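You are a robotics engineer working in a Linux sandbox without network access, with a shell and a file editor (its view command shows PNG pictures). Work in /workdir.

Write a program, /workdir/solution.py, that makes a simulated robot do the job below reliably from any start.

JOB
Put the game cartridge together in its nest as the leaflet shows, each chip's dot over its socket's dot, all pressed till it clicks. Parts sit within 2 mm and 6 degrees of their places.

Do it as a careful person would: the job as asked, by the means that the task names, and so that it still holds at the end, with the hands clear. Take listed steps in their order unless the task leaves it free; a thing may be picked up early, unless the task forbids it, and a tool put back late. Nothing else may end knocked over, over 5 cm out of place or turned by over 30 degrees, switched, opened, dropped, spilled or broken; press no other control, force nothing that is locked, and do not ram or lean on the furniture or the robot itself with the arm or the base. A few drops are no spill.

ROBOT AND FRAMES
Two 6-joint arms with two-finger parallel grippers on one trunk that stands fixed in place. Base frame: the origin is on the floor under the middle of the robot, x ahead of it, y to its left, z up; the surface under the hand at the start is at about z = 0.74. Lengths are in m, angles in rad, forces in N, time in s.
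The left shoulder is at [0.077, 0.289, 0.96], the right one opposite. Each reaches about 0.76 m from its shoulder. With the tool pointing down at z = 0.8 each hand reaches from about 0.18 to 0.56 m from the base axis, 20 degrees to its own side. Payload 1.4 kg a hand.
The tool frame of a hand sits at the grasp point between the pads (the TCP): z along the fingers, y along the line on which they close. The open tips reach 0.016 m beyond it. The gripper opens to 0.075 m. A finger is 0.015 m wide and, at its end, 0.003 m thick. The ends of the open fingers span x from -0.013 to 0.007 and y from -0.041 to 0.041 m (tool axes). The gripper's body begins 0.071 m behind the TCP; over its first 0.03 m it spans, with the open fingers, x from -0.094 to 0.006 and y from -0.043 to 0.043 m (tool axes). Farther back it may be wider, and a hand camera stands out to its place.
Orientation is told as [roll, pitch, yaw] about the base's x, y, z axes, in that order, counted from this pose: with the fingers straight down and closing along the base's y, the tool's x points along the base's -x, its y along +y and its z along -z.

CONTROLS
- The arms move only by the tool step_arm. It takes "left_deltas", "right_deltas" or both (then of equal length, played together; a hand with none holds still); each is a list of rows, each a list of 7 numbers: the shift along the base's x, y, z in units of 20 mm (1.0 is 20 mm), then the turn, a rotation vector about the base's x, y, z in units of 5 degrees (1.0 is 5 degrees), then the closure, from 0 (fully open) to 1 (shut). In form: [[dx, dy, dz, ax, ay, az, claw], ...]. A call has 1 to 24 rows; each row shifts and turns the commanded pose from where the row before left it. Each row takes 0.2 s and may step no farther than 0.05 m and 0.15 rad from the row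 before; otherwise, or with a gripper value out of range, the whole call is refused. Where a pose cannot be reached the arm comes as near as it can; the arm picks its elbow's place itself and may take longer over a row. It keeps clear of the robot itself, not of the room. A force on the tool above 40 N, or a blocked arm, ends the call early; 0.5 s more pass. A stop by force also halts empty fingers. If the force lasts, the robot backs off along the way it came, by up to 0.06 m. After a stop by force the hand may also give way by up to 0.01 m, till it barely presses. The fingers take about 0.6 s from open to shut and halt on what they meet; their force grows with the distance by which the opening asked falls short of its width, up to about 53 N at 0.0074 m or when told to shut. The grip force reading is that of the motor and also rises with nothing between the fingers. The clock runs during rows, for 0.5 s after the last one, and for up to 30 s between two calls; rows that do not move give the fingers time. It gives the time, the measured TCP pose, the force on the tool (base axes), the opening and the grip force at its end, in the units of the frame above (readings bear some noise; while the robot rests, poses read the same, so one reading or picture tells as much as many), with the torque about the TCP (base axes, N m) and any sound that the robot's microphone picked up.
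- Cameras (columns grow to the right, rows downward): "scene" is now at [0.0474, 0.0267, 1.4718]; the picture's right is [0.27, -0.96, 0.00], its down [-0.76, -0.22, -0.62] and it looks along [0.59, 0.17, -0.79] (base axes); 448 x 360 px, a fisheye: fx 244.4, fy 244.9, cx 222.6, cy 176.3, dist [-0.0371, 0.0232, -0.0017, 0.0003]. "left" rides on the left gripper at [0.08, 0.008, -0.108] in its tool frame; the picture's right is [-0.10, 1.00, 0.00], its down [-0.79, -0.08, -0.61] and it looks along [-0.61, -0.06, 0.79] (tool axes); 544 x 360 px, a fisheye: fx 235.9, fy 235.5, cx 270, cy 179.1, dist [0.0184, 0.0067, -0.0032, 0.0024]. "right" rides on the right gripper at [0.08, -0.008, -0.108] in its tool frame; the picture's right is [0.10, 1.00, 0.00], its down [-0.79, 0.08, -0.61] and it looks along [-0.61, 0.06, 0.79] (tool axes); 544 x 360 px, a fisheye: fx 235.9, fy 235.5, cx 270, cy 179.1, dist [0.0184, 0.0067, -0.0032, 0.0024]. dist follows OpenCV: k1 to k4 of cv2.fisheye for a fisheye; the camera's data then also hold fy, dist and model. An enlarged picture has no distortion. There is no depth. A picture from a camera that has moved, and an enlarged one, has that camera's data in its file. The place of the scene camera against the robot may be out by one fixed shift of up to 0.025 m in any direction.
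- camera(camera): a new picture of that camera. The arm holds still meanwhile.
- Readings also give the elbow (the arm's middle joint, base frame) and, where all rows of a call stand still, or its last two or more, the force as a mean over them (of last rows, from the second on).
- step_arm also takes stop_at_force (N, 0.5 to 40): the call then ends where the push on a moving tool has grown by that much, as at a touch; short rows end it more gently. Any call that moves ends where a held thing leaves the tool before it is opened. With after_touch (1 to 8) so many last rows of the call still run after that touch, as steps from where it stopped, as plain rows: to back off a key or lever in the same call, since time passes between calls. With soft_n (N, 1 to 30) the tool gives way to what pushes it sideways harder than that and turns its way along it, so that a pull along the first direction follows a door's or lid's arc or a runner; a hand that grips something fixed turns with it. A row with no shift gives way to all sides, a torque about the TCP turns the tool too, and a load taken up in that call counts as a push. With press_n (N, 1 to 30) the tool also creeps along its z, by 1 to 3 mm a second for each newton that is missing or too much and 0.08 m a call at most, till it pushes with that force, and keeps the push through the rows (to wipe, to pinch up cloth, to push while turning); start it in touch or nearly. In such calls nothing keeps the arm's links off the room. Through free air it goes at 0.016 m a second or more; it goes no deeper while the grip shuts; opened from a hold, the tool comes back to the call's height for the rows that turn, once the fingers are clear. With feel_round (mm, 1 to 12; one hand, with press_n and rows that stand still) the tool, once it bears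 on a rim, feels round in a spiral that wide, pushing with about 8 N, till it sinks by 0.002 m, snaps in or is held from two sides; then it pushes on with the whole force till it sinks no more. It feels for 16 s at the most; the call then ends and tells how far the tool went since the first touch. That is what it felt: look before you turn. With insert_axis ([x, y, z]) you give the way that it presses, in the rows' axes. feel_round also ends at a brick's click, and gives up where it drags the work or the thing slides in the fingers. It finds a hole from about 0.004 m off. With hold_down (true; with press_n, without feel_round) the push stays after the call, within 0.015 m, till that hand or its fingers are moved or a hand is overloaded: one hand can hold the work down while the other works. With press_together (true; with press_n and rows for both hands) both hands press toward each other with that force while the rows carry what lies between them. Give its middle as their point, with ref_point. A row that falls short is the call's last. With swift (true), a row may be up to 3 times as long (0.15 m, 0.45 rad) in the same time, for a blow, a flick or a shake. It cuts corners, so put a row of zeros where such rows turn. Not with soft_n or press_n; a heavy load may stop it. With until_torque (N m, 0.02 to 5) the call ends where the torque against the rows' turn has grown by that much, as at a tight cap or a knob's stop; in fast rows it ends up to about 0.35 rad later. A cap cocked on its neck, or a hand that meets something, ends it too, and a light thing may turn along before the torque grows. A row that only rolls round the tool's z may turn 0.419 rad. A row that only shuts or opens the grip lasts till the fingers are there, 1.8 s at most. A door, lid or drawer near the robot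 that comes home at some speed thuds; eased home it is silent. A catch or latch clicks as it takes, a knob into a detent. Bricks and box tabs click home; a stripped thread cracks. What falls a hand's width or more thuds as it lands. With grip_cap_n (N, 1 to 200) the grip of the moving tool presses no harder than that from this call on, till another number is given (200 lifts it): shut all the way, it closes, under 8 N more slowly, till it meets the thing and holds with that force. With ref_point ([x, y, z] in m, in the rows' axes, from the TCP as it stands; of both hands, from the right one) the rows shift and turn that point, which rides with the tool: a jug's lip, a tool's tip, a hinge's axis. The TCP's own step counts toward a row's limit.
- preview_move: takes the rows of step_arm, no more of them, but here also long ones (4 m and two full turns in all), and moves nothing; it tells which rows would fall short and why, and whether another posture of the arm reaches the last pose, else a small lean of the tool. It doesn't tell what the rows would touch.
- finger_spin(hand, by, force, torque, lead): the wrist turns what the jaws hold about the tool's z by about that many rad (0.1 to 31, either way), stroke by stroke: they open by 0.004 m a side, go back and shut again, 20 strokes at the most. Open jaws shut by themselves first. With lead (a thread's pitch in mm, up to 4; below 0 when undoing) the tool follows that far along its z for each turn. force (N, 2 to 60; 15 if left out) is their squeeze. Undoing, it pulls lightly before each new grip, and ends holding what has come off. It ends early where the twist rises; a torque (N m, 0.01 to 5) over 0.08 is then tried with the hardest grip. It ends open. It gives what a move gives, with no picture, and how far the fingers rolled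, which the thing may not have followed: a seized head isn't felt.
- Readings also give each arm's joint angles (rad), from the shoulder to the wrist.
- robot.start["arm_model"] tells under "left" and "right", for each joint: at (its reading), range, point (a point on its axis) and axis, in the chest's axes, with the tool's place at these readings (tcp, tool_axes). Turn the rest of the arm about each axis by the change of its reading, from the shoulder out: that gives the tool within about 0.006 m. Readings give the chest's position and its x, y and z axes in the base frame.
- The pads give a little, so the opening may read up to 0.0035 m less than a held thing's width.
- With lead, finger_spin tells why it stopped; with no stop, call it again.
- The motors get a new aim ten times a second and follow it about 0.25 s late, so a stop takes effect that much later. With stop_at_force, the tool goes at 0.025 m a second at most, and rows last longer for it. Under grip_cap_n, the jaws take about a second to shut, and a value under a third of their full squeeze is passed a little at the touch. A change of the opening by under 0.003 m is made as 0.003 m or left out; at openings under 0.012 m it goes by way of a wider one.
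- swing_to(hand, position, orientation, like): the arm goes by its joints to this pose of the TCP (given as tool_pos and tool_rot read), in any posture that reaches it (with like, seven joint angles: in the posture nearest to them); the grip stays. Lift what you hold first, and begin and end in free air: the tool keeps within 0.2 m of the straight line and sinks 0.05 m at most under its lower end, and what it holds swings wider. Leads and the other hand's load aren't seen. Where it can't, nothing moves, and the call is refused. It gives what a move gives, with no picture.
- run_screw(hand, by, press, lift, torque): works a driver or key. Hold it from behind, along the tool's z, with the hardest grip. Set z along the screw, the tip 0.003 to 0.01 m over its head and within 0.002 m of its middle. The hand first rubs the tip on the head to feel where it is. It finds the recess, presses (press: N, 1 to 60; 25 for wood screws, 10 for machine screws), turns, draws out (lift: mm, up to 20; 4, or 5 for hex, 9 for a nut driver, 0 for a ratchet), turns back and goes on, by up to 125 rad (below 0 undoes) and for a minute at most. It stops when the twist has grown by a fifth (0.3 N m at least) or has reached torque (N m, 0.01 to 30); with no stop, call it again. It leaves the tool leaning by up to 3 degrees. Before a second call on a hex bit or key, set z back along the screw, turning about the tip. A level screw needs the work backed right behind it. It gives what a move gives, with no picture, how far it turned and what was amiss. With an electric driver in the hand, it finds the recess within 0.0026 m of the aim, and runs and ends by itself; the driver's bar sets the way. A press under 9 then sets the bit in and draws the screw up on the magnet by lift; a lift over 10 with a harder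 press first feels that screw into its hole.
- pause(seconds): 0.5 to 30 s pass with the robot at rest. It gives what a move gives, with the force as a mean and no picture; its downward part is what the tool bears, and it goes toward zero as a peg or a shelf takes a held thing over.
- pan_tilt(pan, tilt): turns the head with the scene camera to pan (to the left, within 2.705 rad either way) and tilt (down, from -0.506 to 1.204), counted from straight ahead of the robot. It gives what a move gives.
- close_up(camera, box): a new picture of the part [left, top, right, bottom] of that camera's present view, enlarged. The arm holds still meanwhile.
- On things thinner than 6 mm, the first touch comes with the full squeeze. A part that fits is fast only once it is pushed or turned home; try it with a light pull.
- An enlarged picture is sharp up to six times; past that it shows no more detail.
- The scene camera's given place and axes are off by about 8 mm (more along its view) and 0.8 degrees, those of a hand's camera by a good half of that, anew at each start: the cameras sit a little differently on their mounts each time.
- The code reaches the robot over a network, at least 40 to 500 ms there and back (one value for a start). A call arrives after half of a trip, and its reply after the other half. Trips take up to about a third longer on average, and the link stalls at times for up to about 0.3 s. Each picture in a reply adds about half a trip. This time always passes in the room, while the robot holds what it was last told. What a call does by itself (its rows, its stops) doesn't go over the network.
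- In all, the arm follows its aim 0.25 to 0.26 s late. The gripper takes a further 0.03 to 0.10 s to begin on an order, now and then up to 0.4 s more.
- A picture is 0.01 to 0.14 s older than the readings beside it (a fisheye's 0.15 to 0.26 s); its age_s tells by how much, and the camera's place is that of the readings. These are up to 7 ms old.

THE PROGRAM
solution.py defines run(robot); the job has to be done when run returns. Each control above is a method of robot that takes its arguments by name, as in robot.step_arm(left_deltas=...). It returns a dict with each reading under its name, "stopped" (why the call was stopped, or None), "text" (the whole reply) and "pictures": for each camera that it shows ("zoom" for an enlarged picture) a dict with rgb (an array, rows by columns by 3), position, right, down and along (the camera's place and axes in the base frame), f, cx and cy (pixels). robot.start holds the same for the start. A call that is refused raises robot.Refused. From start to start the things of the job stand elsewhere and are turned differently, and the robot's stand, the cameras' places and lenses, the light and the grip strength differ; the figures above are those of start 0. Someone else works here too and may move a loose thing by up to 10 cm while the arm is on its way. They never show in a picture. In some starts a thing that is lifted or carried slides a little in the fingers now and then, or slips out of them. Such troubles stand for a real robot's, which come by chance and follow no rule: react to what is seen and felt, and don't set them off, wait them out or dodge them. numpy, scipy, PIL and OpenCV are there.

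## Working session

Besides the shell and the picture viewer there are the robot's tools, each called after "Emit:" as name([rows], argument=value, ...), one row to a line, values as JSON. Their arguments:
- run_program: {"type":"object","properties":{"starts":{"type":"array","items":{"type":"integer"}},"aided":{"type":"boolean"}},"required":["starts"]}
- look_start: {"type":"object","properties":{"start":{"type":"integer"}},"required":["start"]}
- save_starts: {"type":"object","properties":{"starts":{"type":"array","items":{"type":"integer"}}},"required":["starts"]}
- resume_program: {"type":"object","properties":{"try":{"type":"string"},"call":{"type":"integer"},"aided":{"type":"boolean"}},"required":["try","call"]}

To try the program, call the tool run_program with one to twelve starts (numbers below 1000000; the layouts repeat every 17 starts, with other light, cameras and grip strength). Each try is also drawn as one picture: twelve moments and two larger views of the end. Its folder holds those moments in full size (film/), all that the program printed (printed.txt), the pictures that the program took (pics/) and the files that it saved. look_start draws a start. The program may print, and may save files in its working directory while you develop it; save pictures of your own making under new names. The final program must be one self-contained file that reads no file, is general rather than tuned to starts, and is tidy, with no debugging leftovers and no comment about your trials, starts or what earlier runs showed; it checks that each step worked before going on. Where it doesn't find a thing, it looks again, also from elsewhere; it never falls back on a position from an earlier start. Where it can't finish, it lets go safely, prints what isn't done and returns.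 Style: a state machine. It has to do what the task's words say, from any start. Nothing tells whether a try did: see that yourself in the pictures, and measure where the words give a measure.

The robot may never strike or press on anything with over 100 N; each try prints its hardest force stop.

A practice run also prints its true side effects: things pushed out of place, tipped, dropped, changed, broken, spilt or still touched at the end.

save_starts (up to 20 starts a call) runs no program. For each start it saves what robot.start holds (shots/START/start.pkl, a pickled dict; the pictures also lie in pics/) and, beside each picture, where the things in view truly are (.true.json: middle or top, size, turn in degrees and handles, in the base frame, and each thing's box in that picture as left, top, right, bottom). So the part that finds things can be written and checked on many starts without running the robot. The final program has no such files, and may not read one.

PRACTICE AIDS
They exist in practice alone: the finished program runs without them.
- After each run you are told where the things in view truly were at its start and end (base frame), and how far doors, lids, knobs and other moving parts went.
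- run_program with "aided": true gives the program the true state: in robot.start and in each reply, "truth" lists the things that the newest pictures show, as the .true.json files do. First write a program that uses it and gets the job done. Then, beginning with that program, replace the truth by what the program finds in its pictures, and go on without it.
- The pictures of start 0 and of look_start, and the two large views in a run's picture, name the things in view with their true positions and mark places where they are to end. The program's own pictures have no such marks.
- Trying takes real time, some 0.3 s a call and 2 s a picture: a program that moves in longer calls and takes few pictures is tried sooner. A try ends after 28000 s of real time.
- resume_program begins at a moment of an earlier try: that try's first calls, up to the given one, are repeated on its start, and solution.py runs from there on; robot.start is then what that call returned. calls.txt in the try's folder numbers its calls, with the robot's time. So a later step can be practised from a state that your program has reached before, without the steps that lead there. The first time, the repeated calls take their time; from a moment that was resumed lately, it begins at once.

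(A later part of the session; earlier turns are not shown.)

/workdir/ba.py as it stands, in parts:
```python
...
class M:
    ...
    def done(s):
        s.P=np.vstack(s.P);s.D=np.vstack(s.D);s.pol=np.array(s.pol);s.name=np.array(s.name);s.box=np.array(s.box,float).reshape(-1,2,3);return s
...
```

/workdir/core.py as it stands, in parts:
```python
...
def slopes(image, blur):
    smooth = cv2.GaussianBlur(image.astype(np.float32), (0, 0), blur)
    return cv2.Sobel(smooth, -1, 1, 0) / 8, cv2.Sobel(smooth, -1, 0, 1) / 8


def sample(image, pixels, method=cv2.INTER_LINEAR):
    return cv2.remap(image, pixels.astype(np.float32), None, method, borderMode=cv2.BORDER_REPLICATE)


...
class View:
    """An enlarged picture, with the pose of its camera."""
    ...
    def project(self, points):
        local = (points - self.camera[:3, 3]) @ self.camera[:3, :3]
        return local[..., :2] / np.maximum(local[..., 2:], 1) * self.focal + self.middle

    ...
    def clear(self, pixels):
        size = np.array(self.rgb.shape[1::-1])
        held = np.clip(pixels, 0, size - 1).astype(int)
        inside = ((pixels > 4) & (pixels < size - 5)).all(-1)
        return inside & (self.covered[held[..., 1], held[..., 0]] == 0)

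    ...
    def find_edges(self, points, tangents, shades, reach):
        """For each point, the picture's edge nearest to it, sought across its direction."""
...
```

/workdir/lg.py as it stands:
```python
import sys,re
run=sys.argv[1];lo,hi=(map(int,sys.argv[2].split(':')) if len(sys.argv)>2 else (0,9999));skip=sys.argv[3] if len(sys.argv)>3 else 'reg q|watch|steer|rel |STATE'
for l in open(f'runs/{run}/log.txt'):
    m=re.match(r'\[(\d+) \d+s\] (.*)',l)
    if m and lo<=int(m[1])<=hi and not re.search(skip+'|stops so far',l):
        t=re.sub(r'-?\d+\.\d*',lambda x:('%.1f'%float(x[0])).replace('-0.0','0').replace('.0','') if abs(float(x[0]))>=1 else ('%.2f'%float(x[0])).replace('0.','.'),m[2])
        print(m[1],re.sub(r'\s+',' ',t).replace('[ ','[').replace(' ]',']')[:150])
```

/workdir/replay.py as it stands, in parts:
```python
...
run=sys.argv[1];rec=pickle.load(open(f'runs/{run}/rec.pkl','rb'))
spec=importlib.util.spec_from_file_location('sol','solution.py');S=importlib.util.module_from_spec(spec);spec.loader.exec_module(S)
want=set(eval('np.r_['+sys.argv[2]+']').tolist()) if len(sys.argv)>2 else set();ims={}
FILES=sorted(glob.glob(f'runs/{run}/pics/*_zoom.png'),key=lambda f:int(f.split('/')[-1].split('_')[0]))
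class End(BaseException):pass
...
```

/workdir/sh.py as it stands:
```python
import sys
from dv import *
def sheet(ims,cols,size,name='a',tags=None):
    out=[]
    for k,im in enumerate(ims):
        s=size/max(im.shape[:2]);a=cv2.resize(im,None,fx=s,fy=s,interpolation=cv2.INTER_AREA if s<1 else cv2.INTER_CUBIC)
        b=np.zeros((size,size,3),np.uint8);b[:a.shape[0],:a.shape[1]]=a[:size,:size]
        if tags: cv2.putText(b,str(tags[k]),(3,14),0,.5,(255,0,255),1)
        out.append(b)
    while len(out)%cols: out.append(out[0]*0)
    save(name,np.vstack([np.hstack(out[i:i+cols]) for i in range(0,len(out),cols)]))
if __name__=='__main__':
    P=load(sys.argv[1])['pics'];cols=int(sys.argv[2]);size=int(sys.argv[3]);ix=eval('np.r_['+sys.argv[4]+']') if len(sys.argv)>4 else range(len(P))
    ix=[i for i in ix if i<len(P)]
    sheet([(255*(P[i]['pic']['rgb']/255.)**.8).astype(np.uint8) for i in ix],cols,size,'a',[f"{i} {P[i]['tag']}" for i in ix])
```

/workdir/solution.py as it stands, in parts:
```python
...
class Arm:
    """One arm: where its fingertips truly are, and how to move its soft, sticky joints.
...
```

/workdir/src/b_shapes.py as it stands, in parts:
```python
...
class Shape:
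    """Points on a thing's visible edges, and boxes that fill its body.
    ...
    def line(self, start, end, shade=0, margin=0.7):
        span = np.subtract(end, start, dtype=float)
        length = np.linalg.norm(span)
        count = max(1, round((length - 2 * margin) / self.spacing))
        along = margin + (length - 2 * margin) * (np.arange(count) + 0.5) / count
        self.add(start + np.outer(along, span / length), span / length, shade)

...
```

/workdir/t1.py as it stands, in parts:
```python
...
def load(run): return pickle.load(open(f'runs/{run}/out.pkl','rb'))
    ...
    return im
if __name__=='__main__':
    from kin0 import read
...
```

View /workdir/runs/012_start6/film.png

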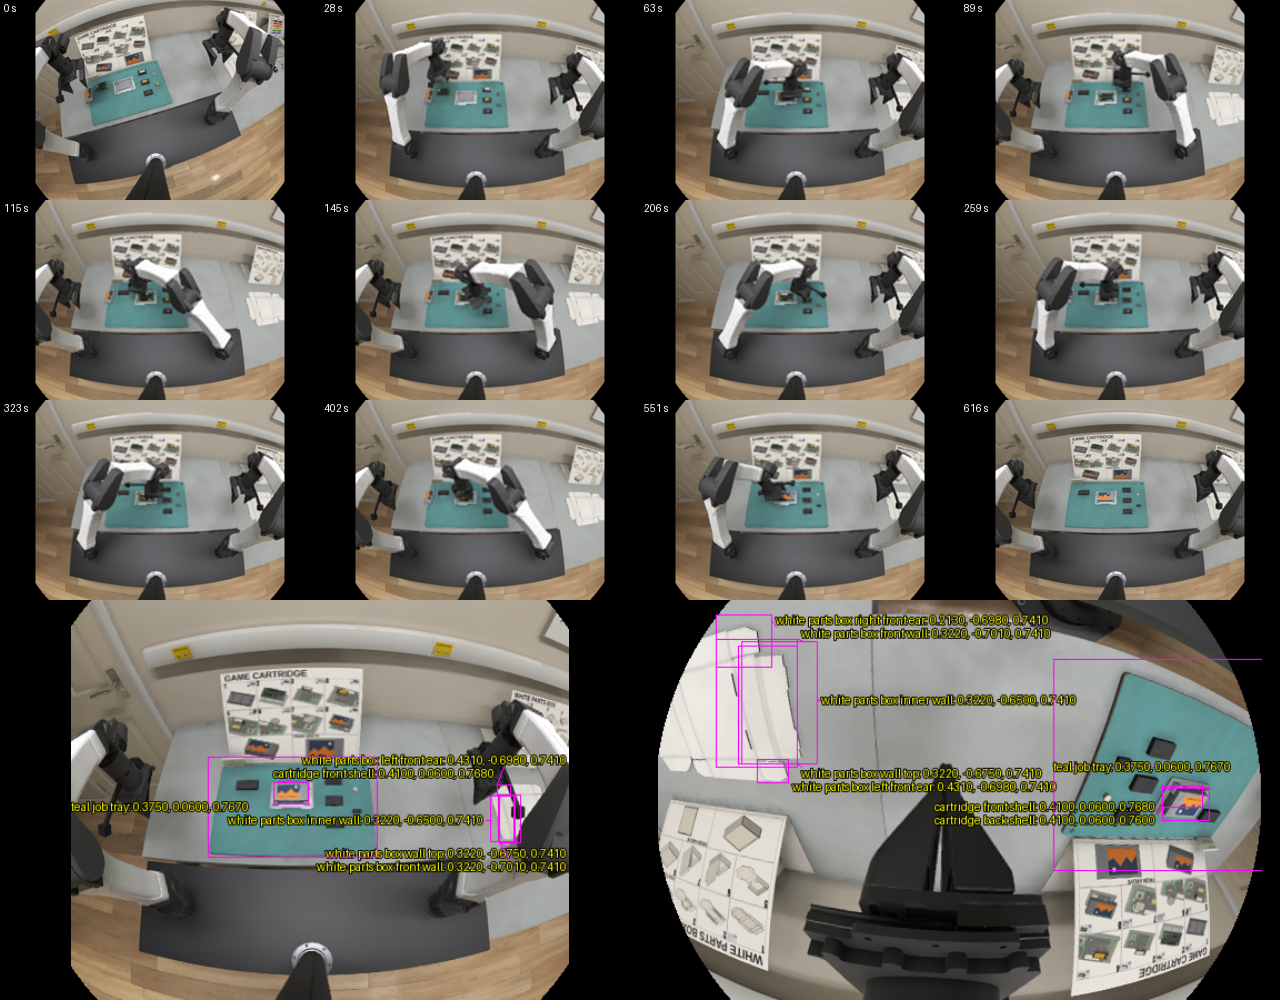

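```bash
cd /workdir && python3 lg.py 012_start6 328:384 'reg q|STATE' | cut -c1-110; grep -H -B3 -A6 "shield" runs/010_start*/log.txt | grep -E "snap|route" | cut -c1-160 | tail; python3 replay.py 012_start6 331,337,339,355,356,364,367,383 4 400 > /dev/null
```

```text
331 seek 12 .95 [-54.4 -190.1 8 .07 .00]
331 route right 18.1 90.1 -.00 True [-13.5 -30.4 13.1] 90.1
335 steer [.76 1.1 -.58 .27 -.11 -.21] .79
337 steer [.51 .95 .39 .33 -.08 .39] .96
338 closed 17.5 [-1.8 -.60 -1.4 -.24 .14 -.39]
339 watch 1 40 [-1 -.01 -.01 .06 .06 -.09]
339 SLID [-1 -.01 -.01 .06 .06 -.09]
341 watch 1 40 [-.01 -.00 -.01 .05 -.03 -.07]
344 watch .97 40 [-.12 -.00 -.07 .01 -.64 -.03]
346 watch 1 40 [-.17 -.00 -.10 .02 -.90 -.03]
348 watch 1 40 [-.15 -.00 -.09 .01 -.78 -.02]
348 steer [.24 1.3 .18 .32 .11 -.10] 3.3
350 watch 1 40 [-.15 -.00 -.09 .02 -.78 -.03]
350 steer [-.04 .56 .64 .01 -.13 -1.8] 1.5
352 watch 1 40 [-.15 -.00 -.09 .02 -.79 -.03]
352 steer [.37 .48 .71 -.05 -.10 -1.4] 1.2
354 watch 1 40 [-.15 -.00 -.09 .02 -.78 -.03]
354 steer [.14 .44 .76 -.05 -.07 -1.8] 1.2
356 watch 1 40 [-.16 -.00 -.09 .01 -.85 -.02]
356 landed [-1.1 -1.3 -.07 -.04 .21 1.7]
358 watch 1 40 [-.15 -.00 -.09 .02 -.80 -.04]
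360 watch .95 40 [-.14 -.00 -.08 .02 -.73 -.04]
360 steer [.09 -.99 -3.7 -.16 .03 -.03] 3.3
362 watch 1 40 [-.14 -.00 -.08 .02 -.76 -.03]
362 steer [.11 .13 .34 .11 -.33 -1.4] .82
364 watch 1 40 [-.15 -.00 -.09 .02 -.80 -.03]
364 landed [-.87 -.80 -.11 -.33 .53 1.3]
367 rest .66 [-.12 -.00 -.73 .04 .04 .30] False
372 steer [1.9 -.91 .48 .32 -.02 -.09] 1.1
374 steer [.77 -.26 .37 .65 .34 -.65] .49
380 bore 32 [-.10, .20, 27.8]
383 rest .67 [-.32 -.12 .02 .13 .00 .24] False
runs/010_start0/log.txt-[261 277s] route right 18.1 10 90.03 -0.0 True [-13.92 -30.44  13.14] 90.0
runs/010_start0/log.txt-[291 307s] TEXT heard: snap
runs/010_start0/log.txt-[300 316s] route left 58 10 46.2 -0.0 True [ 0.   0.  13.8] -90.0
runs/010_start6/log.txt-[355 464s] route right 18.1 10 90.14 -0.0 True [-13.75 -30.65  13.25] 89.88
```

View /workdir/v/a.png

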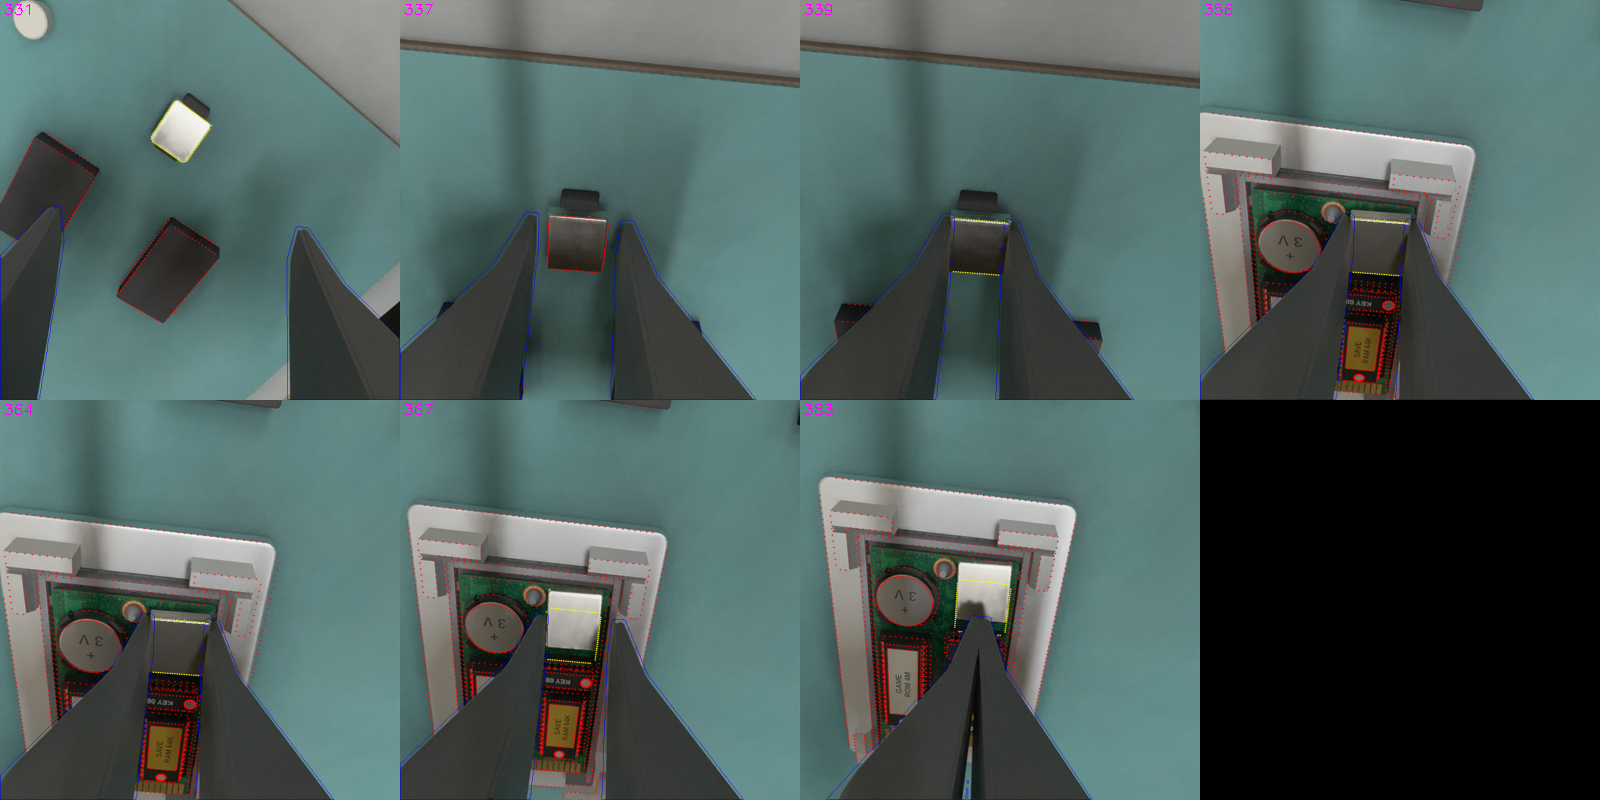

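```bash
cd /workdir && head -c 700 shots/0/pics/000_scene.true.json; echo; cat > cl.py <<'E'
import pickle,numpy as np,sys,glob
np.set_printoptions(precision=1,suppress=True,linewidth=200)
for run in sys.argv[1:]:
    rec=pickle.load(open(f'runs/{run}/rec.pkl','rb'));L=rec['log']
    for i,(m,k,r) in enumerate(L):
        if m=='step_arm' and 'grip_cap_n' in k:
            s='left' if 'left_deltas' in k else 'right'
            J=lambda j:np.array(L[j][2][s+'_joint angles'])[[0,1,3,4,5,6]]*1000
            P=lambda j:np.array(L[j][2][s+'_tool_pos'])*1000
            print(run[-6:],i+1,s[0],'look-move',P(i-1)-P(i-2),'close',J(i)-J(i-1),P(i)-P(i-1),'after',P(i+1)-P(i),'F',L[i-1][2][s+'_wrist_force'][2],r[s+'_wrist_force'][2],'dt %.1f'%(r['time_s']-L[i-1][2]['time_s']))
E
python3 cl.py 012_start0 012_start6 012_start4
```

```text
{"time_s": 0.0, "things": [{"name": "cartridge board", "centre": [0.395, 0.15, 0.763], "size": [0.09, 0.051, 0.006], "yaw": 90.0, "tilt": 0, "foot_top_z": [0.76, 0.766], "box": [198, 209, 227, 228]}, {"name": "game chip", "centre": [0.41, -0.115, 0.762], "size": [0.041, 0.016, 0.007], "yaw": -90.0, "tilt": 0, "foot_top_z": [0.758, 0.765], "box": [284, 228, 296, 236]}, {"name": "save chip", "centre": [0.34, -0.115, 0.762], "size": [0.03, 0.016, 0.007], "yaw": 90.0, "tilt": 0, "foot_top_z": [0.758, 0.765], "box": [282, 247, 293, 255]}, {"name": "lock chip", "centre": [0.27, -0.115, 0.762], "size": [0.009, 0.02, 0.007], "yaw": 0.0, "tilt": 0, "foot_top_z": [0.758, 0.765]}, {"name": "coin cell",Traceback (most recent call last):
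  File "/workdir/cl.py", line 10, in <module>
    print(run[-6:],i+1,s[0],'look-move',P(i-1)-P(i-2),'close',J(i)-J(i-1),P(i)-P(i-1),'after',P(i+1)-P(i),'F',L[i-1][2][s+'_wrist_force'][2],r[s+'_wrist_force'][2],'dt %.1f'%(r['time_s']-L[i-1][2]['time_s']))
                                        ~^^^^^
  File "/workdir/cl.py", line 9, in <lambda>
    P=lambda j:np.array(L[j][2][s+'_tool_pos'])*1000
                        ~~~~~~~^^^^^^^^^^^^^^^
KeyError: 'left_tool_pos'
```

```bash
cd /workdir && cat > cl.py <<'E'
import pickle,numpy as np,sys,glob
np.set_printoptions(precision=1,suppress=True,linewidth=200)
for run in sys.argv[1:]:
    rec=pickle.load(open(f'runs/{run}/rec.pkl','rb'));L=rec['log']
    for i,(m,k,r) in enumerate(L):
        if m=='step_arm' and 'grip_cap_n' in k:
            s='left' if 'left_deltas' in k else 'right'
            J=lambda j:np.array(L[j][2][s+'_joint angles'])[[0,1,3,4,5,6]]*1000
            P=lambda j:np.array(L[j][2][s+'_tool_pos'])*1000
            C=lambda j:np.array(L[j][2]['pictures']['zoom']['position'])*1000
            print(run[-6:],i+1,s[0],'close',J(i)-J(i-2),P(i)-P(i-2),'cam',C(i+1)-C(i-1),'F',L[i-2][2][s+'_wrist_force'][2],r[s+'_wrist_force'][2],'dt %.1f'%(r['time_s']-L[i-2][2]['time_s']), len(L[i-2][1][s+'_deltas']))
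print(L[i][2].keys(), [x for x in L if x[0]=='close_up'][-1][2])
E
python3 cl.py 012_start0 012_start6 012_start4
```

```text
start0 28 l close [2. 0. 0. 2. 3. 0.] [-0.1 -0.4 -0.1] cam [-0.3 -0.6 -0.4] F -0.8 -0.3 dt 2.1 2
start0 43 l close [ 0.  2.  2. -5.  0.  0.] [ 0.1 -0.3 -0.5] cam [ 0.1 -0.2 -0.2] F 1.5 3.7 dt 1.9 4
start0 93 r close [-2.  0. -5.  3.  4.  0.] [ 1.  -0.4  0.8] cam [ 0.9 -0.2  0.9] F 0.0 -0.3 dt 1.7 2
start0 143 r close [ 0.  0. -2. -8.  0. -2.] [2.7 0.4 1. ] cam [1.6 0.  1.2] F 0.7 -0.5 dt 1.8 2
start0 210 l close [ 0.  0.  0.  0. -1.  0.] [-0.3  0.   0. ] cam [0.  0.1 0.1] F 0.1 0.6 dt 1.7 2
start0 259 r close [ 0.  0.  4. -3.  0.  0.] [-0.7 -0.1 -0.6] cam [-0.5 -0.3 -0.2] F 1.4 0.1 dt 1.8 2
start0 396 r close [ 0. -2.  0.  0.  2.  0.] [0. 0. 0.] cam [0.  0.1 0. ] F 0.4 0.3 dt 1.7 2
start0 455 l close [ 0.  0.  0.  0. -4.  0.] [-0.2 -0.4  0.2] cam [ 0.  -0.1  0.3] F 0.9 -0.1 dt 1.6 2
start6 26 l close [ 2.  0.  0. -1.  2.  2.] [0.1 0.1 0. ] cam [0.  0.  0.1] F -1.0 0.3 dt 2.3 2
start6 64 r close [-2.  0.  5. -9. -6.  0.] [ 0.2  0.3 -0.9] cam [ 0.1 -0.7 -1.6] F 0.6 0.5 dt 2.3 2
start6 113 r close [ 0.  0.  0.  0.  0. -2.] [ 0.  -0.1 -0.1] cam [ 0.  -0.1 -0.1] F -0.5 0.9 dt 2.3 2
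start6 160 l close [0. 0. 0. 0. 0. 1.] [0.1 0.  0.1] cam [0.3 0.  0.1] F -0.1 0.8 dt 2.2 2
start6 229 l close [ 1.  0. -2.  2.  0.  2.] [-0.1 -0.2  0. ] cam [-0.1 -0.1  0.1] F 0.3 0.3 dt 2.5 2
start6 290 r close [ 0.  0.  0.  0.  0. -1.] [ 0.2 -0.1  0. ] cam [ 0.3 -0.3  0. ] F 0.9 0.0 dt 2.2 2
start6 338 r close [ 2.  0.  5. -5. -2.  2.] [-0.6  0.2 -0.8] cam [-0.7 -0.1 -1.3] F 1.3 1.8 dt 2.2 5
start6 399 l close [ 2. -2.  2.  0.  0.  0.] [-0.1 -0.2  0. ] cam [-0.1 -0.1  0. ] F 0.3 -0.4 dt 2.2 2
start4 32 l close [-2.  2.  4. -8. -2.  0.] [ 1.2 -0.4 -0.8] cam [ 0.4  0.1 -1. ] F 0.1 3.1 dt 1.7 4
start4 62 r close [ 0.  2.  0. -2.  2.  2.] [ 0.3  0.4 -0.1] cam [ 0.1  0.5 -0.7] F 1.5 1.0 dt 1.7 5
start4 122 r close [0. 0. 0. 2. 0. 0.] [ 0.2 -0.2  0.2] cam [ 0.1 -0.1  0.1] F 0.9 -0.5 dt 1.9 2
start4 164 r close [ 0.  0.  1. -1. -2. -2.] [ 0.1  0.  -0.4] cam [ 0.   0.1 -0.2] F 1.3 1.5 dt 1.5 4
start4 243 r close [ 0.  0.  0. -2.  2.  0.] [ 0.2 -0.1  0. ] cam [ 0.   0.1 -0.1] F -0.7 0.2 dt 1.5 2
start4 293 r close [0. 0. 2. 0. 0. 0.] [-0.1  0.  -0.2] cam [ 0.  -0.1 -0.1] F 0.2 0.5 dt 1.6 2
start4 351 r close [ 0.  1.  0.  4.  0. -2.] [-0.6  0.3  0.2] cam [-0.5  0.   0.1] F -0.2 -0.1 dt 1.8 2
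start4 414 r close [0. 0. 0. 0. 0. 0.] [-0.2  0.2  0.1] cam [-0.1  0.1  0.1] F -0.2 -0.7 dt 1.5 2
dict_keys(['stopped', 'text', 'time_s', 'left_tool_pos', 'left_tool_rot', 'left_wrist_force', 'left_moment', 'left_gripper_width', 'left_finger_force', 'left_joint angles', 'left_elbow', 'right_tool_pos', 'right_tool_rot', 'right_wrist_force', 'right_moment', 'right_gripper_width', 'right_finger_force', 'right_joint angles', 'right_elbow', "right joints allow a turn about the tool's z of", 'chest position', 'chest axes', 'head pan, tilt', 'pictures']) {'stopped': None, 'text': '2.61 times; it has an f, cx and cy of its own', '2.61 times; it has an f, cx and cy of its own': '', 'pictures': {'zoom': {'position': array([ 0.5, -0.2,  0.9]), 'right': array([-1., -0., -0.]), 'down': array([-0. ,  0.8,  0.6]), 'along': array([-0. ,  0.6, -0.8]), 'f': 616.6, 'cx': 271.8, 'cy': 381.5, 'age_s': 0.201}}}
```

```bash
cd /workdir && cat > mat.py <<'E'
import sys,pickle,glob,cv2,numpy as np,importlib.util,io,contextlib
from t1 import draw
from sh import sheet
def replay(run,hook,last=9999,sol='solution.py'):
    rec=pickle.load(open(f'runs/{run}/rec.pkl','rb'))
    spec=importlib.util.spec_from_file_location('sol',sol);S=importlib.util.module_from_spec(spec);spec.loader.exec_module(S)
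    FILES=sorted(glob.glob(f'runs/{run}/pics/*_zoom.png'),key=lambda f:int(f.split('/')[-1].split('_')[0]))
    class End(BaseException):pass
    class Rep:
        start=rec['start'];Refused=RuntimeError;k=0
        def __getattr__(s,m):
            def call(**kw):
                if s.k>=min(last,len(rec['log'])): raise End
                mm,_,r=rec['log'][s.k];s.k+=1
                if mm!=m: raise End
                r=dict(r);r['pictures']={c:{**p,'rgb':cv2.imread(FILES.pop(0))[...,::-1].copy()} for c,p in r['pictures'].items()}
                return r
            return call
    S.STATE['draw']=lambda b,v:hook(S,b,v)
    with contextlib.redirect_stdout(io.StringIO()):
        try:S.run(Rep())
        except End:pass
if __name__=='__main__':
    run=sys.argv[1];out={}
    def hook(S,b,v):
        if v.registered: out[S.STATE['n']]=dict(rgb=v.rgb,camera=v.camera.copy(),f=v.focal,mid=v.middle,cov=v.covered.copy(),parts=[(p.pose,p.measured) for p in b.parts])
    replay(run,hook)
    pickle.dump(out,open(f'/tmp/views_{run}.pkl','wb'));print(run,len(out))
E
cp solution.py sol012.py; nproc; for r in 012_start0 012_start6 012_start4; do python3 mat.py $r & done; wait
```

```text
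2
012_start4 188
012_start0 207
012_start6 190
```

```bash
cd /workdir && cat > mat2.py <<'E'
import pickle,numpy as np,cv2,sol012 as S
from sh import sheet
np.set_printoptions(precision=2,suppress=True,linewidth=200)
V={}
for r in '0','6','4':
    for n,d in pickle.load(open(f'/tmp/views_012_start{r}.pkl','rb')).items():
        v=S.View(dict(rgb=d['rgb'],f=d['f'],cx=d['mid'][0],cy=d['mid'][1]),d['camera']);v.covered=d['cov'];v.slopes=None;V[r,n]=v
def top(v,x0,x1,y0,y1,z,s):
    x,y=np.mgrid[x0:x1:1/s,y0:y1:1/s];return S.sample(v.rgb,v.project(np.dstack([x,y,0*x+z])))
if __name__=='__main__':
    ims=[];names=[]
    for (r,n),v in V.items():
        if v.focal<500 and v.clear(v.project(np.array([[-20,-240,0.],[-55,-190,8]]))).all(): 
            im=top(v,-100,60,-260,-100,0,4).copy();cv2.line(im,(80,0),(80,30),(255,0,0),1);ims.append(im);names.append(f'{r} {n}')
    print(names);sheet(ims[::max(1,len(ims)//6)][:6],3,500,'a',names[::max(1,len(ims)//6)][:6])
E
python3 mat2.py
```

```text
['0 127', '0 241', '0 375', '6 101', '6 120', '6 122', '6 124', '6 127', '6 132', '6 276', '6 330', '4 100', '4 154', '4 283', '4 336']
```

View /workdir/v/a.png

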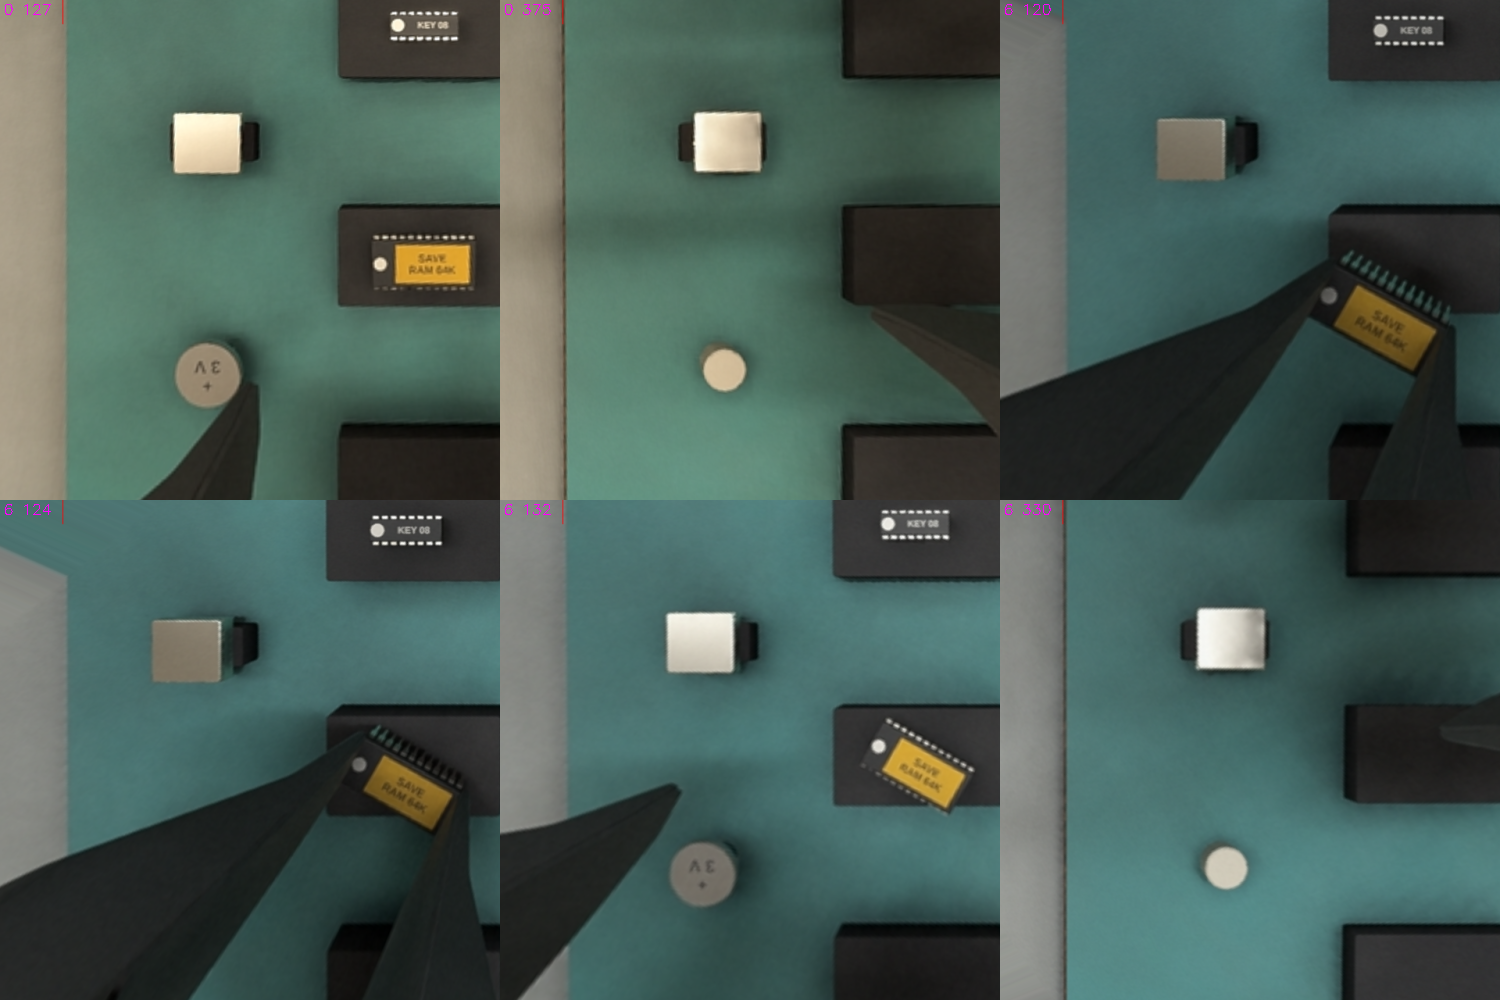

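```bash
cd /workdir && cat > mat3.py <<'E'
from mat2 import *
def measure(start,end,z,shade,label,cond=lambda k:True,reach=7):
    sh=S.Shape(2.0);sh.line((*start,z),(*end,z),shade);res=[]
    t=sh.tangents[0];nrm=np.array([t[1],-t[0],0])
    for k,v in V.items():
        if not cond(k) or v.clear(v.project(sh.points)).sum()<min(20,len(sh.points)*.7): continue
        if np.linalg.norm(v.camera[:3,3])>500: continue
        v.slopes={b:S.slopes(v.rgb,b) for b in (1.0,1.6)}
        f,n,w,seen=v.find_edges(sh.points,sh.tangents,sh.shades,reach);v.slopes=None
        ok=w>0.2
        if ok.sum()<min(15,len(sh.points)*.5): continue
        ray=np.c_[(f[ok]-v.middle)/v.focal,np.ones(ok.sum())]@v.camera[:3,:3].T;e=v.camera[:3,3]
        p=e+ray*((z-e[2])/ray[:,2:]);d=(p-sh.points[ok])@nrm
        res.append((np.median(d),(e-sh.points[ok].mean(0))@nrm/(e[2]-z)))
    r=np.array(res)
    if len(r):
        for name,m in (('cam inside',r[:,1]<0),('cam outside',r[:,1]>=0)):
            if m.sum(): print(label,name,m.sum(),np.percentile(r[m,0],[10,25,50,75,90]),'slope',r[m,1].mean().round(2))
measure((-175,-239),(105,-239),0,0,'y-')
measure((105,239),(-175,239),0,0,'y+')
measure((114,-230),(114,230),0,0,'x+')
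measure((-184,230),(-184,-230),0,0,'x-')
E
python3 mat3.py; cat > mat4.py <<'E'
from mat2 import *
ims=[];names=[]
for c,after,h in ((35,140,12),100,50),((15,-190,9),330,16),((-55,-190,8),385,20):
    ks=[k for k,v in V.items() if k[1]>after and v.clear(v.project(np.array([c],float)+[[-h/2,-h/2,0],[h/2,h/2,0]])).all()]
    print(c,len(ks))
    for k in ks[::max(1,len(ks)//4)][:4]:
        ims.append(top(V[k],c[0]-h,c[0]+h,c[1]-h,c[1]+h,c[2],200/h));names.append(f'{k} {h}')
sheet(ims,4,400,'a',names)
E
python3 mat4.py
```

```text
y- cam inside 74 [-0.26 -0.03  0.28  0.77  1.1 ] slope -0.52
y- cam outside 5 [0.09 0.19 0.21 0.26 0.34] slope 0.2
y+ cam inside 12 [-1.07 -0.66 -0.33  0.11  0.46] slope -0.96
y+ cam outside 6 [1.61 1.69 1.7  1.73 1.75] slope 0.18
x+ cam inside 97 [-0.64 -0.42 -0.19  0.24  1.75] slope -0.92
x- cam inside 22 [-0.3   0.08  0.29  1.13  2.48] slope -0.5
x- cam outside 9 [-0.43 -0.42 -0.41 -0.19 -0.18] slope 0.06
(35, 140, 12) 0
(15, -190, 9) 4
(-55, -190, 8) 5
```

View /workdir/v/a.png

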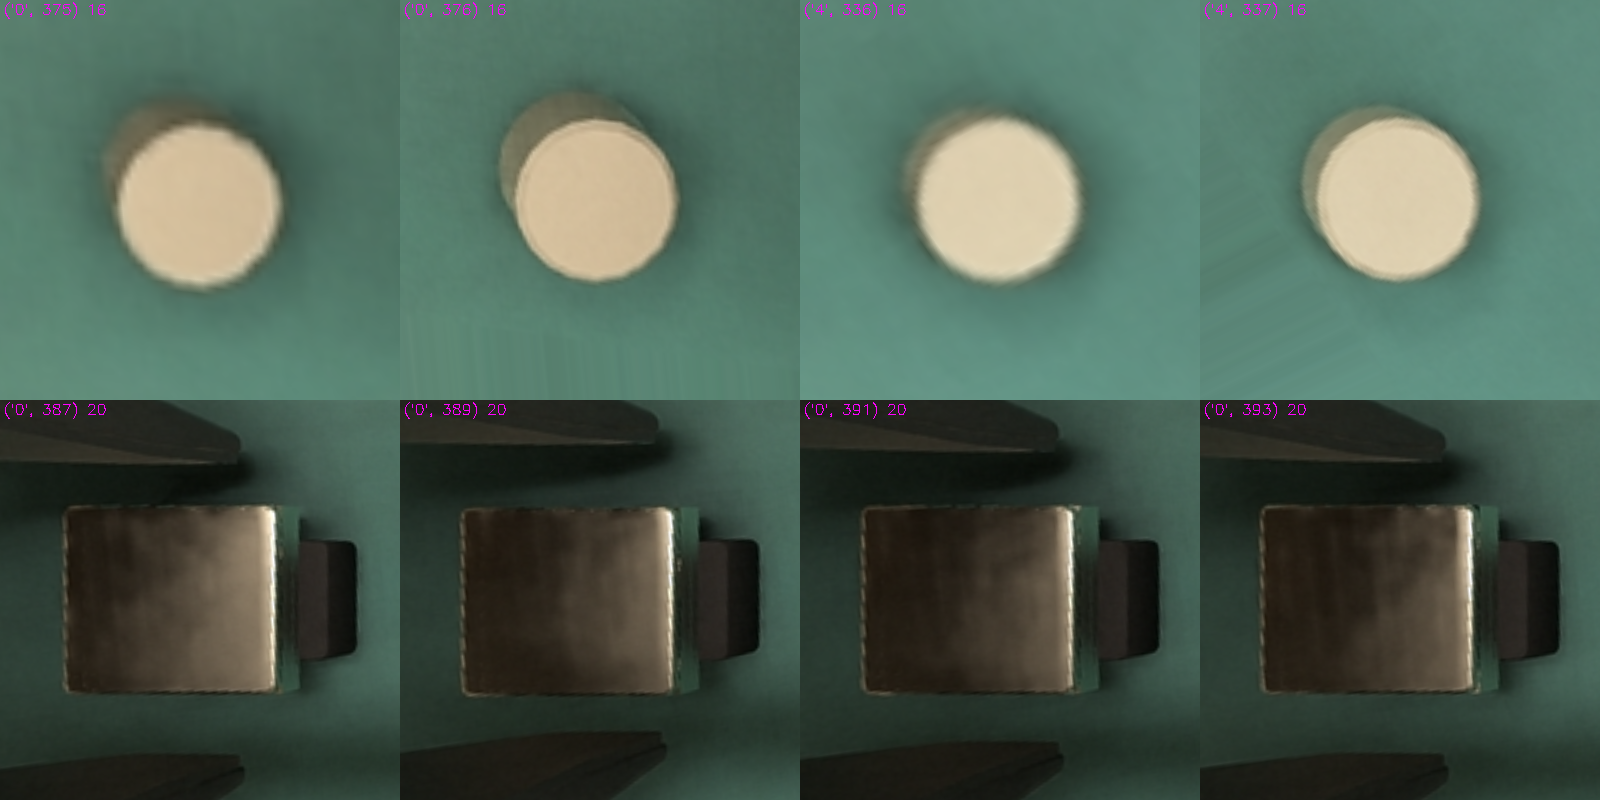

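```bash
cd /workdir && python3 lg.py 012_start0 259:360 'reg q|STATE' | cut -c1-70 | awk 'NR<=60'; python3 lg.py 010_start6 355:420 | cut -c1-100 | head -12
```

```text
259 closed 18.1 [-2.1 -.94 -1.1 -.12 .83 -.68]
260 watch .38 47 [-.59 .03 -.01 .03 -.12 .00]
262 watch .51 49 [-.15 -.01 -.12 .00 -.78 -.00]
265 watch .73 49 [-.41 .03 -.26 .03 .05 .00]
267 watch .56 48 [-.35 .05 -.21 -.01 .39 -.00]
269 watch .76 49 [-.07 -.00 -.06 .03 -.50 .00]
269 steer [.08 -1 -.62 -.70 .50 -.23] 2.2
271 watch .59 49 [-.09 -.01 -.07 .02 -.61 .00]
271 steer [.66 .77 1.4 -.36 .70 .45] 1.2
273 watch .63 49 [-.09 -.01 -.07 .02 -.62 .00]
273 steer [.26 .93 1.5 -.46 .63 -.20] 1.5
275 watch .63 49 [-.09 -.01 -.07 .02 -.57 .00]
275 steer [.43 .73 1.4 -.42 .64 -.14] 1
277 watch .59 49 [-.08 .00 -.07 .02 -.61 .00]
277 landed [.09 -.15 3.2 .64 -.82 .02]
279 watch .58 48 [-.40 .10 -.25 -.03 .22 -.00]
281 watch .80 49 [-.06 .00 -.06 .04 -.50 .00]
281 steer [1.6 1.3 -2.4 -.49 .46 -.02] 8
283 watch .63 49 [-.08 -.01 -.06 .02 -.53 .00]
283 steer [-.90 -.96 -1.8 -1 1.1 -.01] 1.5
285 watch .67 49 [-.08 -.01 -.06 .02 -.52 .00]
285 steer [-.66 -1.3 -1.8 -.94 1.2 .85] 2
287 watch .67 49 [-.08 -.01 -.06 .02 -.53 .00]
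287 steer [-.70 -1.3 -1.8 -.99 1.2 .83] 2.1
289 watch .65 49 [-.08 -.00 -.06 .02 -.53 .00]
289 steer [-1.2 -.56 -1.9 -.63 1.5 1.6] 1.9
291 watch .63 49 [-.07 -.00 -.06 .02 -.51 .00]
291 steer [-.94 -.74 -1.9 -.63 1.5 2.1] 1.8
293 watch .65 48 [-.06 .02 -.06 .02 -.53 .00]
293 steer [-.60 -.97 -1.9 -.67 1.6 2.6] 2.1
295 watch .56 48 [-.06 .02 -.06 .02 -.53 .00]
295 steer [-.74 -.91 -1.9 -.69 1.5 2.4] 1.9
297 watch .65 48 [-.05 .02 -.05 .02 -.52 .00]
297 steer [-1.2 -.89 -1.9 -.73 1.6 1.9] 2.2
299 watch .58 48 [-.06 .01 -.06 .02 -.56 .00]
299 steer [-1 -.98 -1.9 -.70 1.6 2.1] 2.1
301 watch .60 48 [-.07 .01 -.06 .02 -.57 .00]
301 steer [-1.5 -1.3 -1.7 -.85 1.7 2] 3.3
301 TROUBLE the hand does not line up
301 route right 18.1 58.1 -1.5 True [12.9 -27.8 14.3] 90
304 watch .71 49 [-.38 .03 -.23 .04 .01 .00]
306 watch .75 48 [-.41 .06 -.25 .01 .07 .00]
308 SLID? .50 [.73, .73, .75] .75
308 watch .75 48 [-.18 .09 -.18 .04 -2.1 .00]
308 steer [-2 -2.4 -3.8 -3 .41 -.12] 4
310 watch .58 48 [-.02 .03 -.03 .03 -.36 .00]
310 steer [-1.2 -2 -2.4 -1.2 .41 1.5] 3.6
312 watch .69 48 [-.03 .03 -.04 .03 -.45 .00]
312 steer [-1.9 -1.5 -1.6 -1.2 .28 .78] 4.3
314 watch .67 48 [-.02 .03 -.03 .03 -.42 .00]
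314 steer [-1.4 -2.5 -1.3 -1.5 -.12 -.14] 5.8
316 watch .65 48 [-.04 .02 -.04 .02 -.45 .00]
316 steer [.06 -1 -1.3 -.95 .32 2.6] 2.5
318 watch .58 48 [-.04 .02 -.05 .02 -.48 .00]
318 steer [-1.1 -.83 -.18 -1.1 .43 2.1] 3.5
320 watch .62 48 [-.04 .02 -.04 .02 -.44 .00]
320 steer [-.69 -.87 .76 -1.2 -.09 .19] 3.7
322 watch .56 48 [-.03 .03 -.04 .02 -.41 .00]
322 steer [-.12 -.22 .54 -.88 .30 2] 1.8
324 watch .60 48 [-.03 .03 -.04 .02 -.44 .00]
355 seek [(.74, 62, 0), (.74, 62, 180), (.61, 51, 90), (.40, 34, 0)] [-54.6 -190.2 7.8]
355 route right 18.1 10 90.1 -.00 True [-13.8 -30.6 13.2] 89.9
374 closed 17.5 [.72 .70 .50 .50 .93 .13]
415 bore 34 [.20, -.10, 28.3]
420 rest 1 [.06 .02 1.7 -.08 .59 .48] False
```

```bash
cd /workdir && python3 replay.py 012_start0 26,29,35,258,260,275,277,290 4 400 > /dev/null
```

```text
(no output)
```

View /workdir/v/a.png

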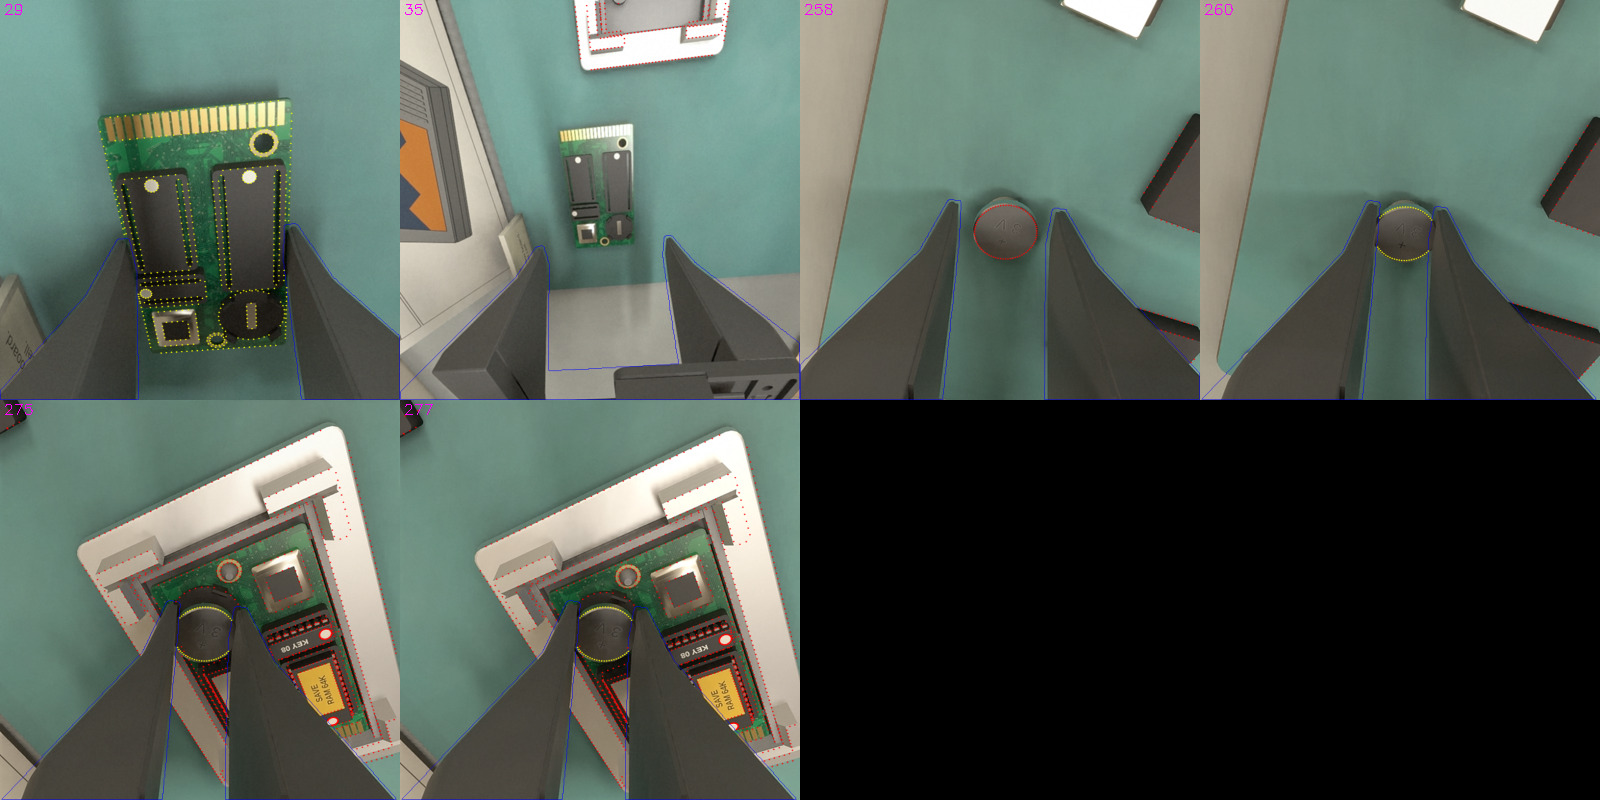

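```bash
cd /workdir && cat > nud.py <<'E'
import sys,numpy as np,pickle
import mat
np.set_printoptions(precision=0,suppress=True,linewidth=200)
run=sys.argv[1];rows=[];done=[]
def hook(S,b,v):
    if done: return
    done.append(1);f=S.Arm.follow
    def follow(self,postures,free=True):
        a0=self.angles;lag=self.lag.copy();aim0=self.aim.copy();r=f(self,postures,free)
        rows.append(dict(n=S.STATE['n'],side=self.side,k=len(postures),want=postures[-1]-a0,last=postures[-1]-np.vstack([a0,postures])[-2],got=self.angles-a0,trail0=aim0-a0,trail=self.aim-self.angles,lag=lag,q=a0,free=free,ok=r))
        return r
    S.Arm.follow=follow
mat.replay(run,hook,sol=sys.argv[2] if len(sys.argv)>2 else 'solution.py')
pickle.dump(rows,open(f'/tmp/nud_{run}.pkl','wb'))
E
for r in 012_start0 012_start6 012_start4; do python3 nud.py $r sol012.py & done; wait
python3 - <<'E'
import pickle,numpy as np
f=lambda v:' '.join('%4.0f'%(x*1000) for x in v)
for r in pickle.load(open('/tmp/nud_012_start0.pkl','rb')):
    if 280<=r['n']<=330: print(r['n'],r['k'],'want',f(r['want']),'| got',f(r['got']),'| trail',f(r['trail']))
print(r['q'],r['lag'])
E
```

```text
280 2 want   -2    8    1  -24   -4   -1 | got   -2    2   12  -27   -3    0 | trail  -13   32  -14    5  -19  -24
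282 1 want    0    0    0  -11    0    0 | got    2    0    0  -15    0    1 | trail   -9    6  -18    7   -9  -12
284 1 want    0    0    0    0    4   16 | got    1    0    0    1    3   16 | trail   -8    6  -18   13    2    1
286 1 want    0    0    0    0    0   -8 | got    2    0    0   -1    0   -2 | trail   -9    6  -18   15   -8  -29
288 1 want    0    0    0    0    5   10 | got    0    0    0    0    9   16 | trail   -7    6  -18   14   -1   -5
290 1 want    0    0    0    0    0    7 | got    0    0    0    1    0    9 | trail   -7    6  -18   13   -9   -3
292 1 want    0    0    0    0    0    6 | got    0   -2    0   -1    0    9 | trail   -7    8  -18   15   -9   -5
294 1 want    0    0    0    0    0   -9 | got    0    0    0    0    0   -7 | trail   -7    6  -18   14   -9  -29
296 1 want    0    0    0    0    0   -6 | got   -2    0    0   -2    0   -9 | trail   -5    6  -18   16   -9  -25
298 1 want    0    0    0    0    0    6 | got    2    0    0    2    0    7 | trail   -9    6  -18   12   -9   -4
300 1 want    0    0    0    0    0   -6 | got   -2    0    0   -4    0   -5 | trail   -5    6  -18   18   -9  -28
302 3 want    0  -29  -22   50    0   -0 | got    0  -24  -19   49    0    0 | trail   -7  -20  -32   26   -9  -15
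303 6 want   44  -28   48    8    1 -514 | got   40  -30   56    5    0 -515 | trail    3  -14  -16   28   -7  -26
305 2 want    4    8   23  -42   -2   -4 | got    2    2   26  -47  -10  -13 | trail    3   32  -12    9  -10  -17
307 3 want    4   16   14  -33    8   11 | got    4    7   15  -42    5   11 | trail    3   35  -10   13    5   -2
309 1 want    0   13    0    0    8   34 | got   -2    3    0   -3    3   30 | trail   -3   39  -19   17    8    2
311 1 want    0    0    0    7    0  -19 | got   -2    2    0    1    0  -16 | trail   -3    8  -19   31   -5  -25
313 1 want    0    0    0    8   -4  -13 | got    0   -2    2    0  -10  -16 | trail   -5   12  -21   33   -9  -20
315 1 want    0    0    0    0   14   55 | got    0    0    2   -1   14   53 | trail   -5   10  -21   15    5    2
317 1 want    0    0    0    0    0  -15 | got   -2    0    5   -9    0  -13 | trail   -3   10  -24   23   -4  -24
319 1 want    0    0    0    9   -7  -36 | got    0    0    4    2   -9  -35 | trail   -5   10  -23   32  -11  -24
321 1 want    0    0    0    0    7   37 | got    0    0    0   -2    9   35 | trail   -5   10  -19   16    4    2
323 1 want    0    0    0    0    0    6 | got    2    0    0   -2    0   11 | trail   -7   10  -19   16   -4   -4
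325 1 want    0    0    0    0    0   -6 | got    0    0    0   -5   -2   -5 | trail   -5   10  -19   19   -2  -25
327 1 want    0    0    0   12   -6  -40 | got    0    0    0    4   -3  -41 | trail   -5   10  -19   33  -16  -23
329 3 want    0  -34  -23   58    0   -0 | got   -2  -31  -13   45    1   -1 | trail   -3  -16  -39   38   -5  -11
330 2 want    8    9  -27   44   10    5 | got    6    5  -19   38    7    1 | trail    4   36  -37   31    8    3
[ 0.845  0.75   1.216  1.189  1.592 -0.759] [[-0.00713987 -0.01629313 -0.029       0.004      -0.009351   -0.0113746 ]
 [ 0.00320086  0.02689299 -0.009       0.025       0.01168238  0.00693228]]
```

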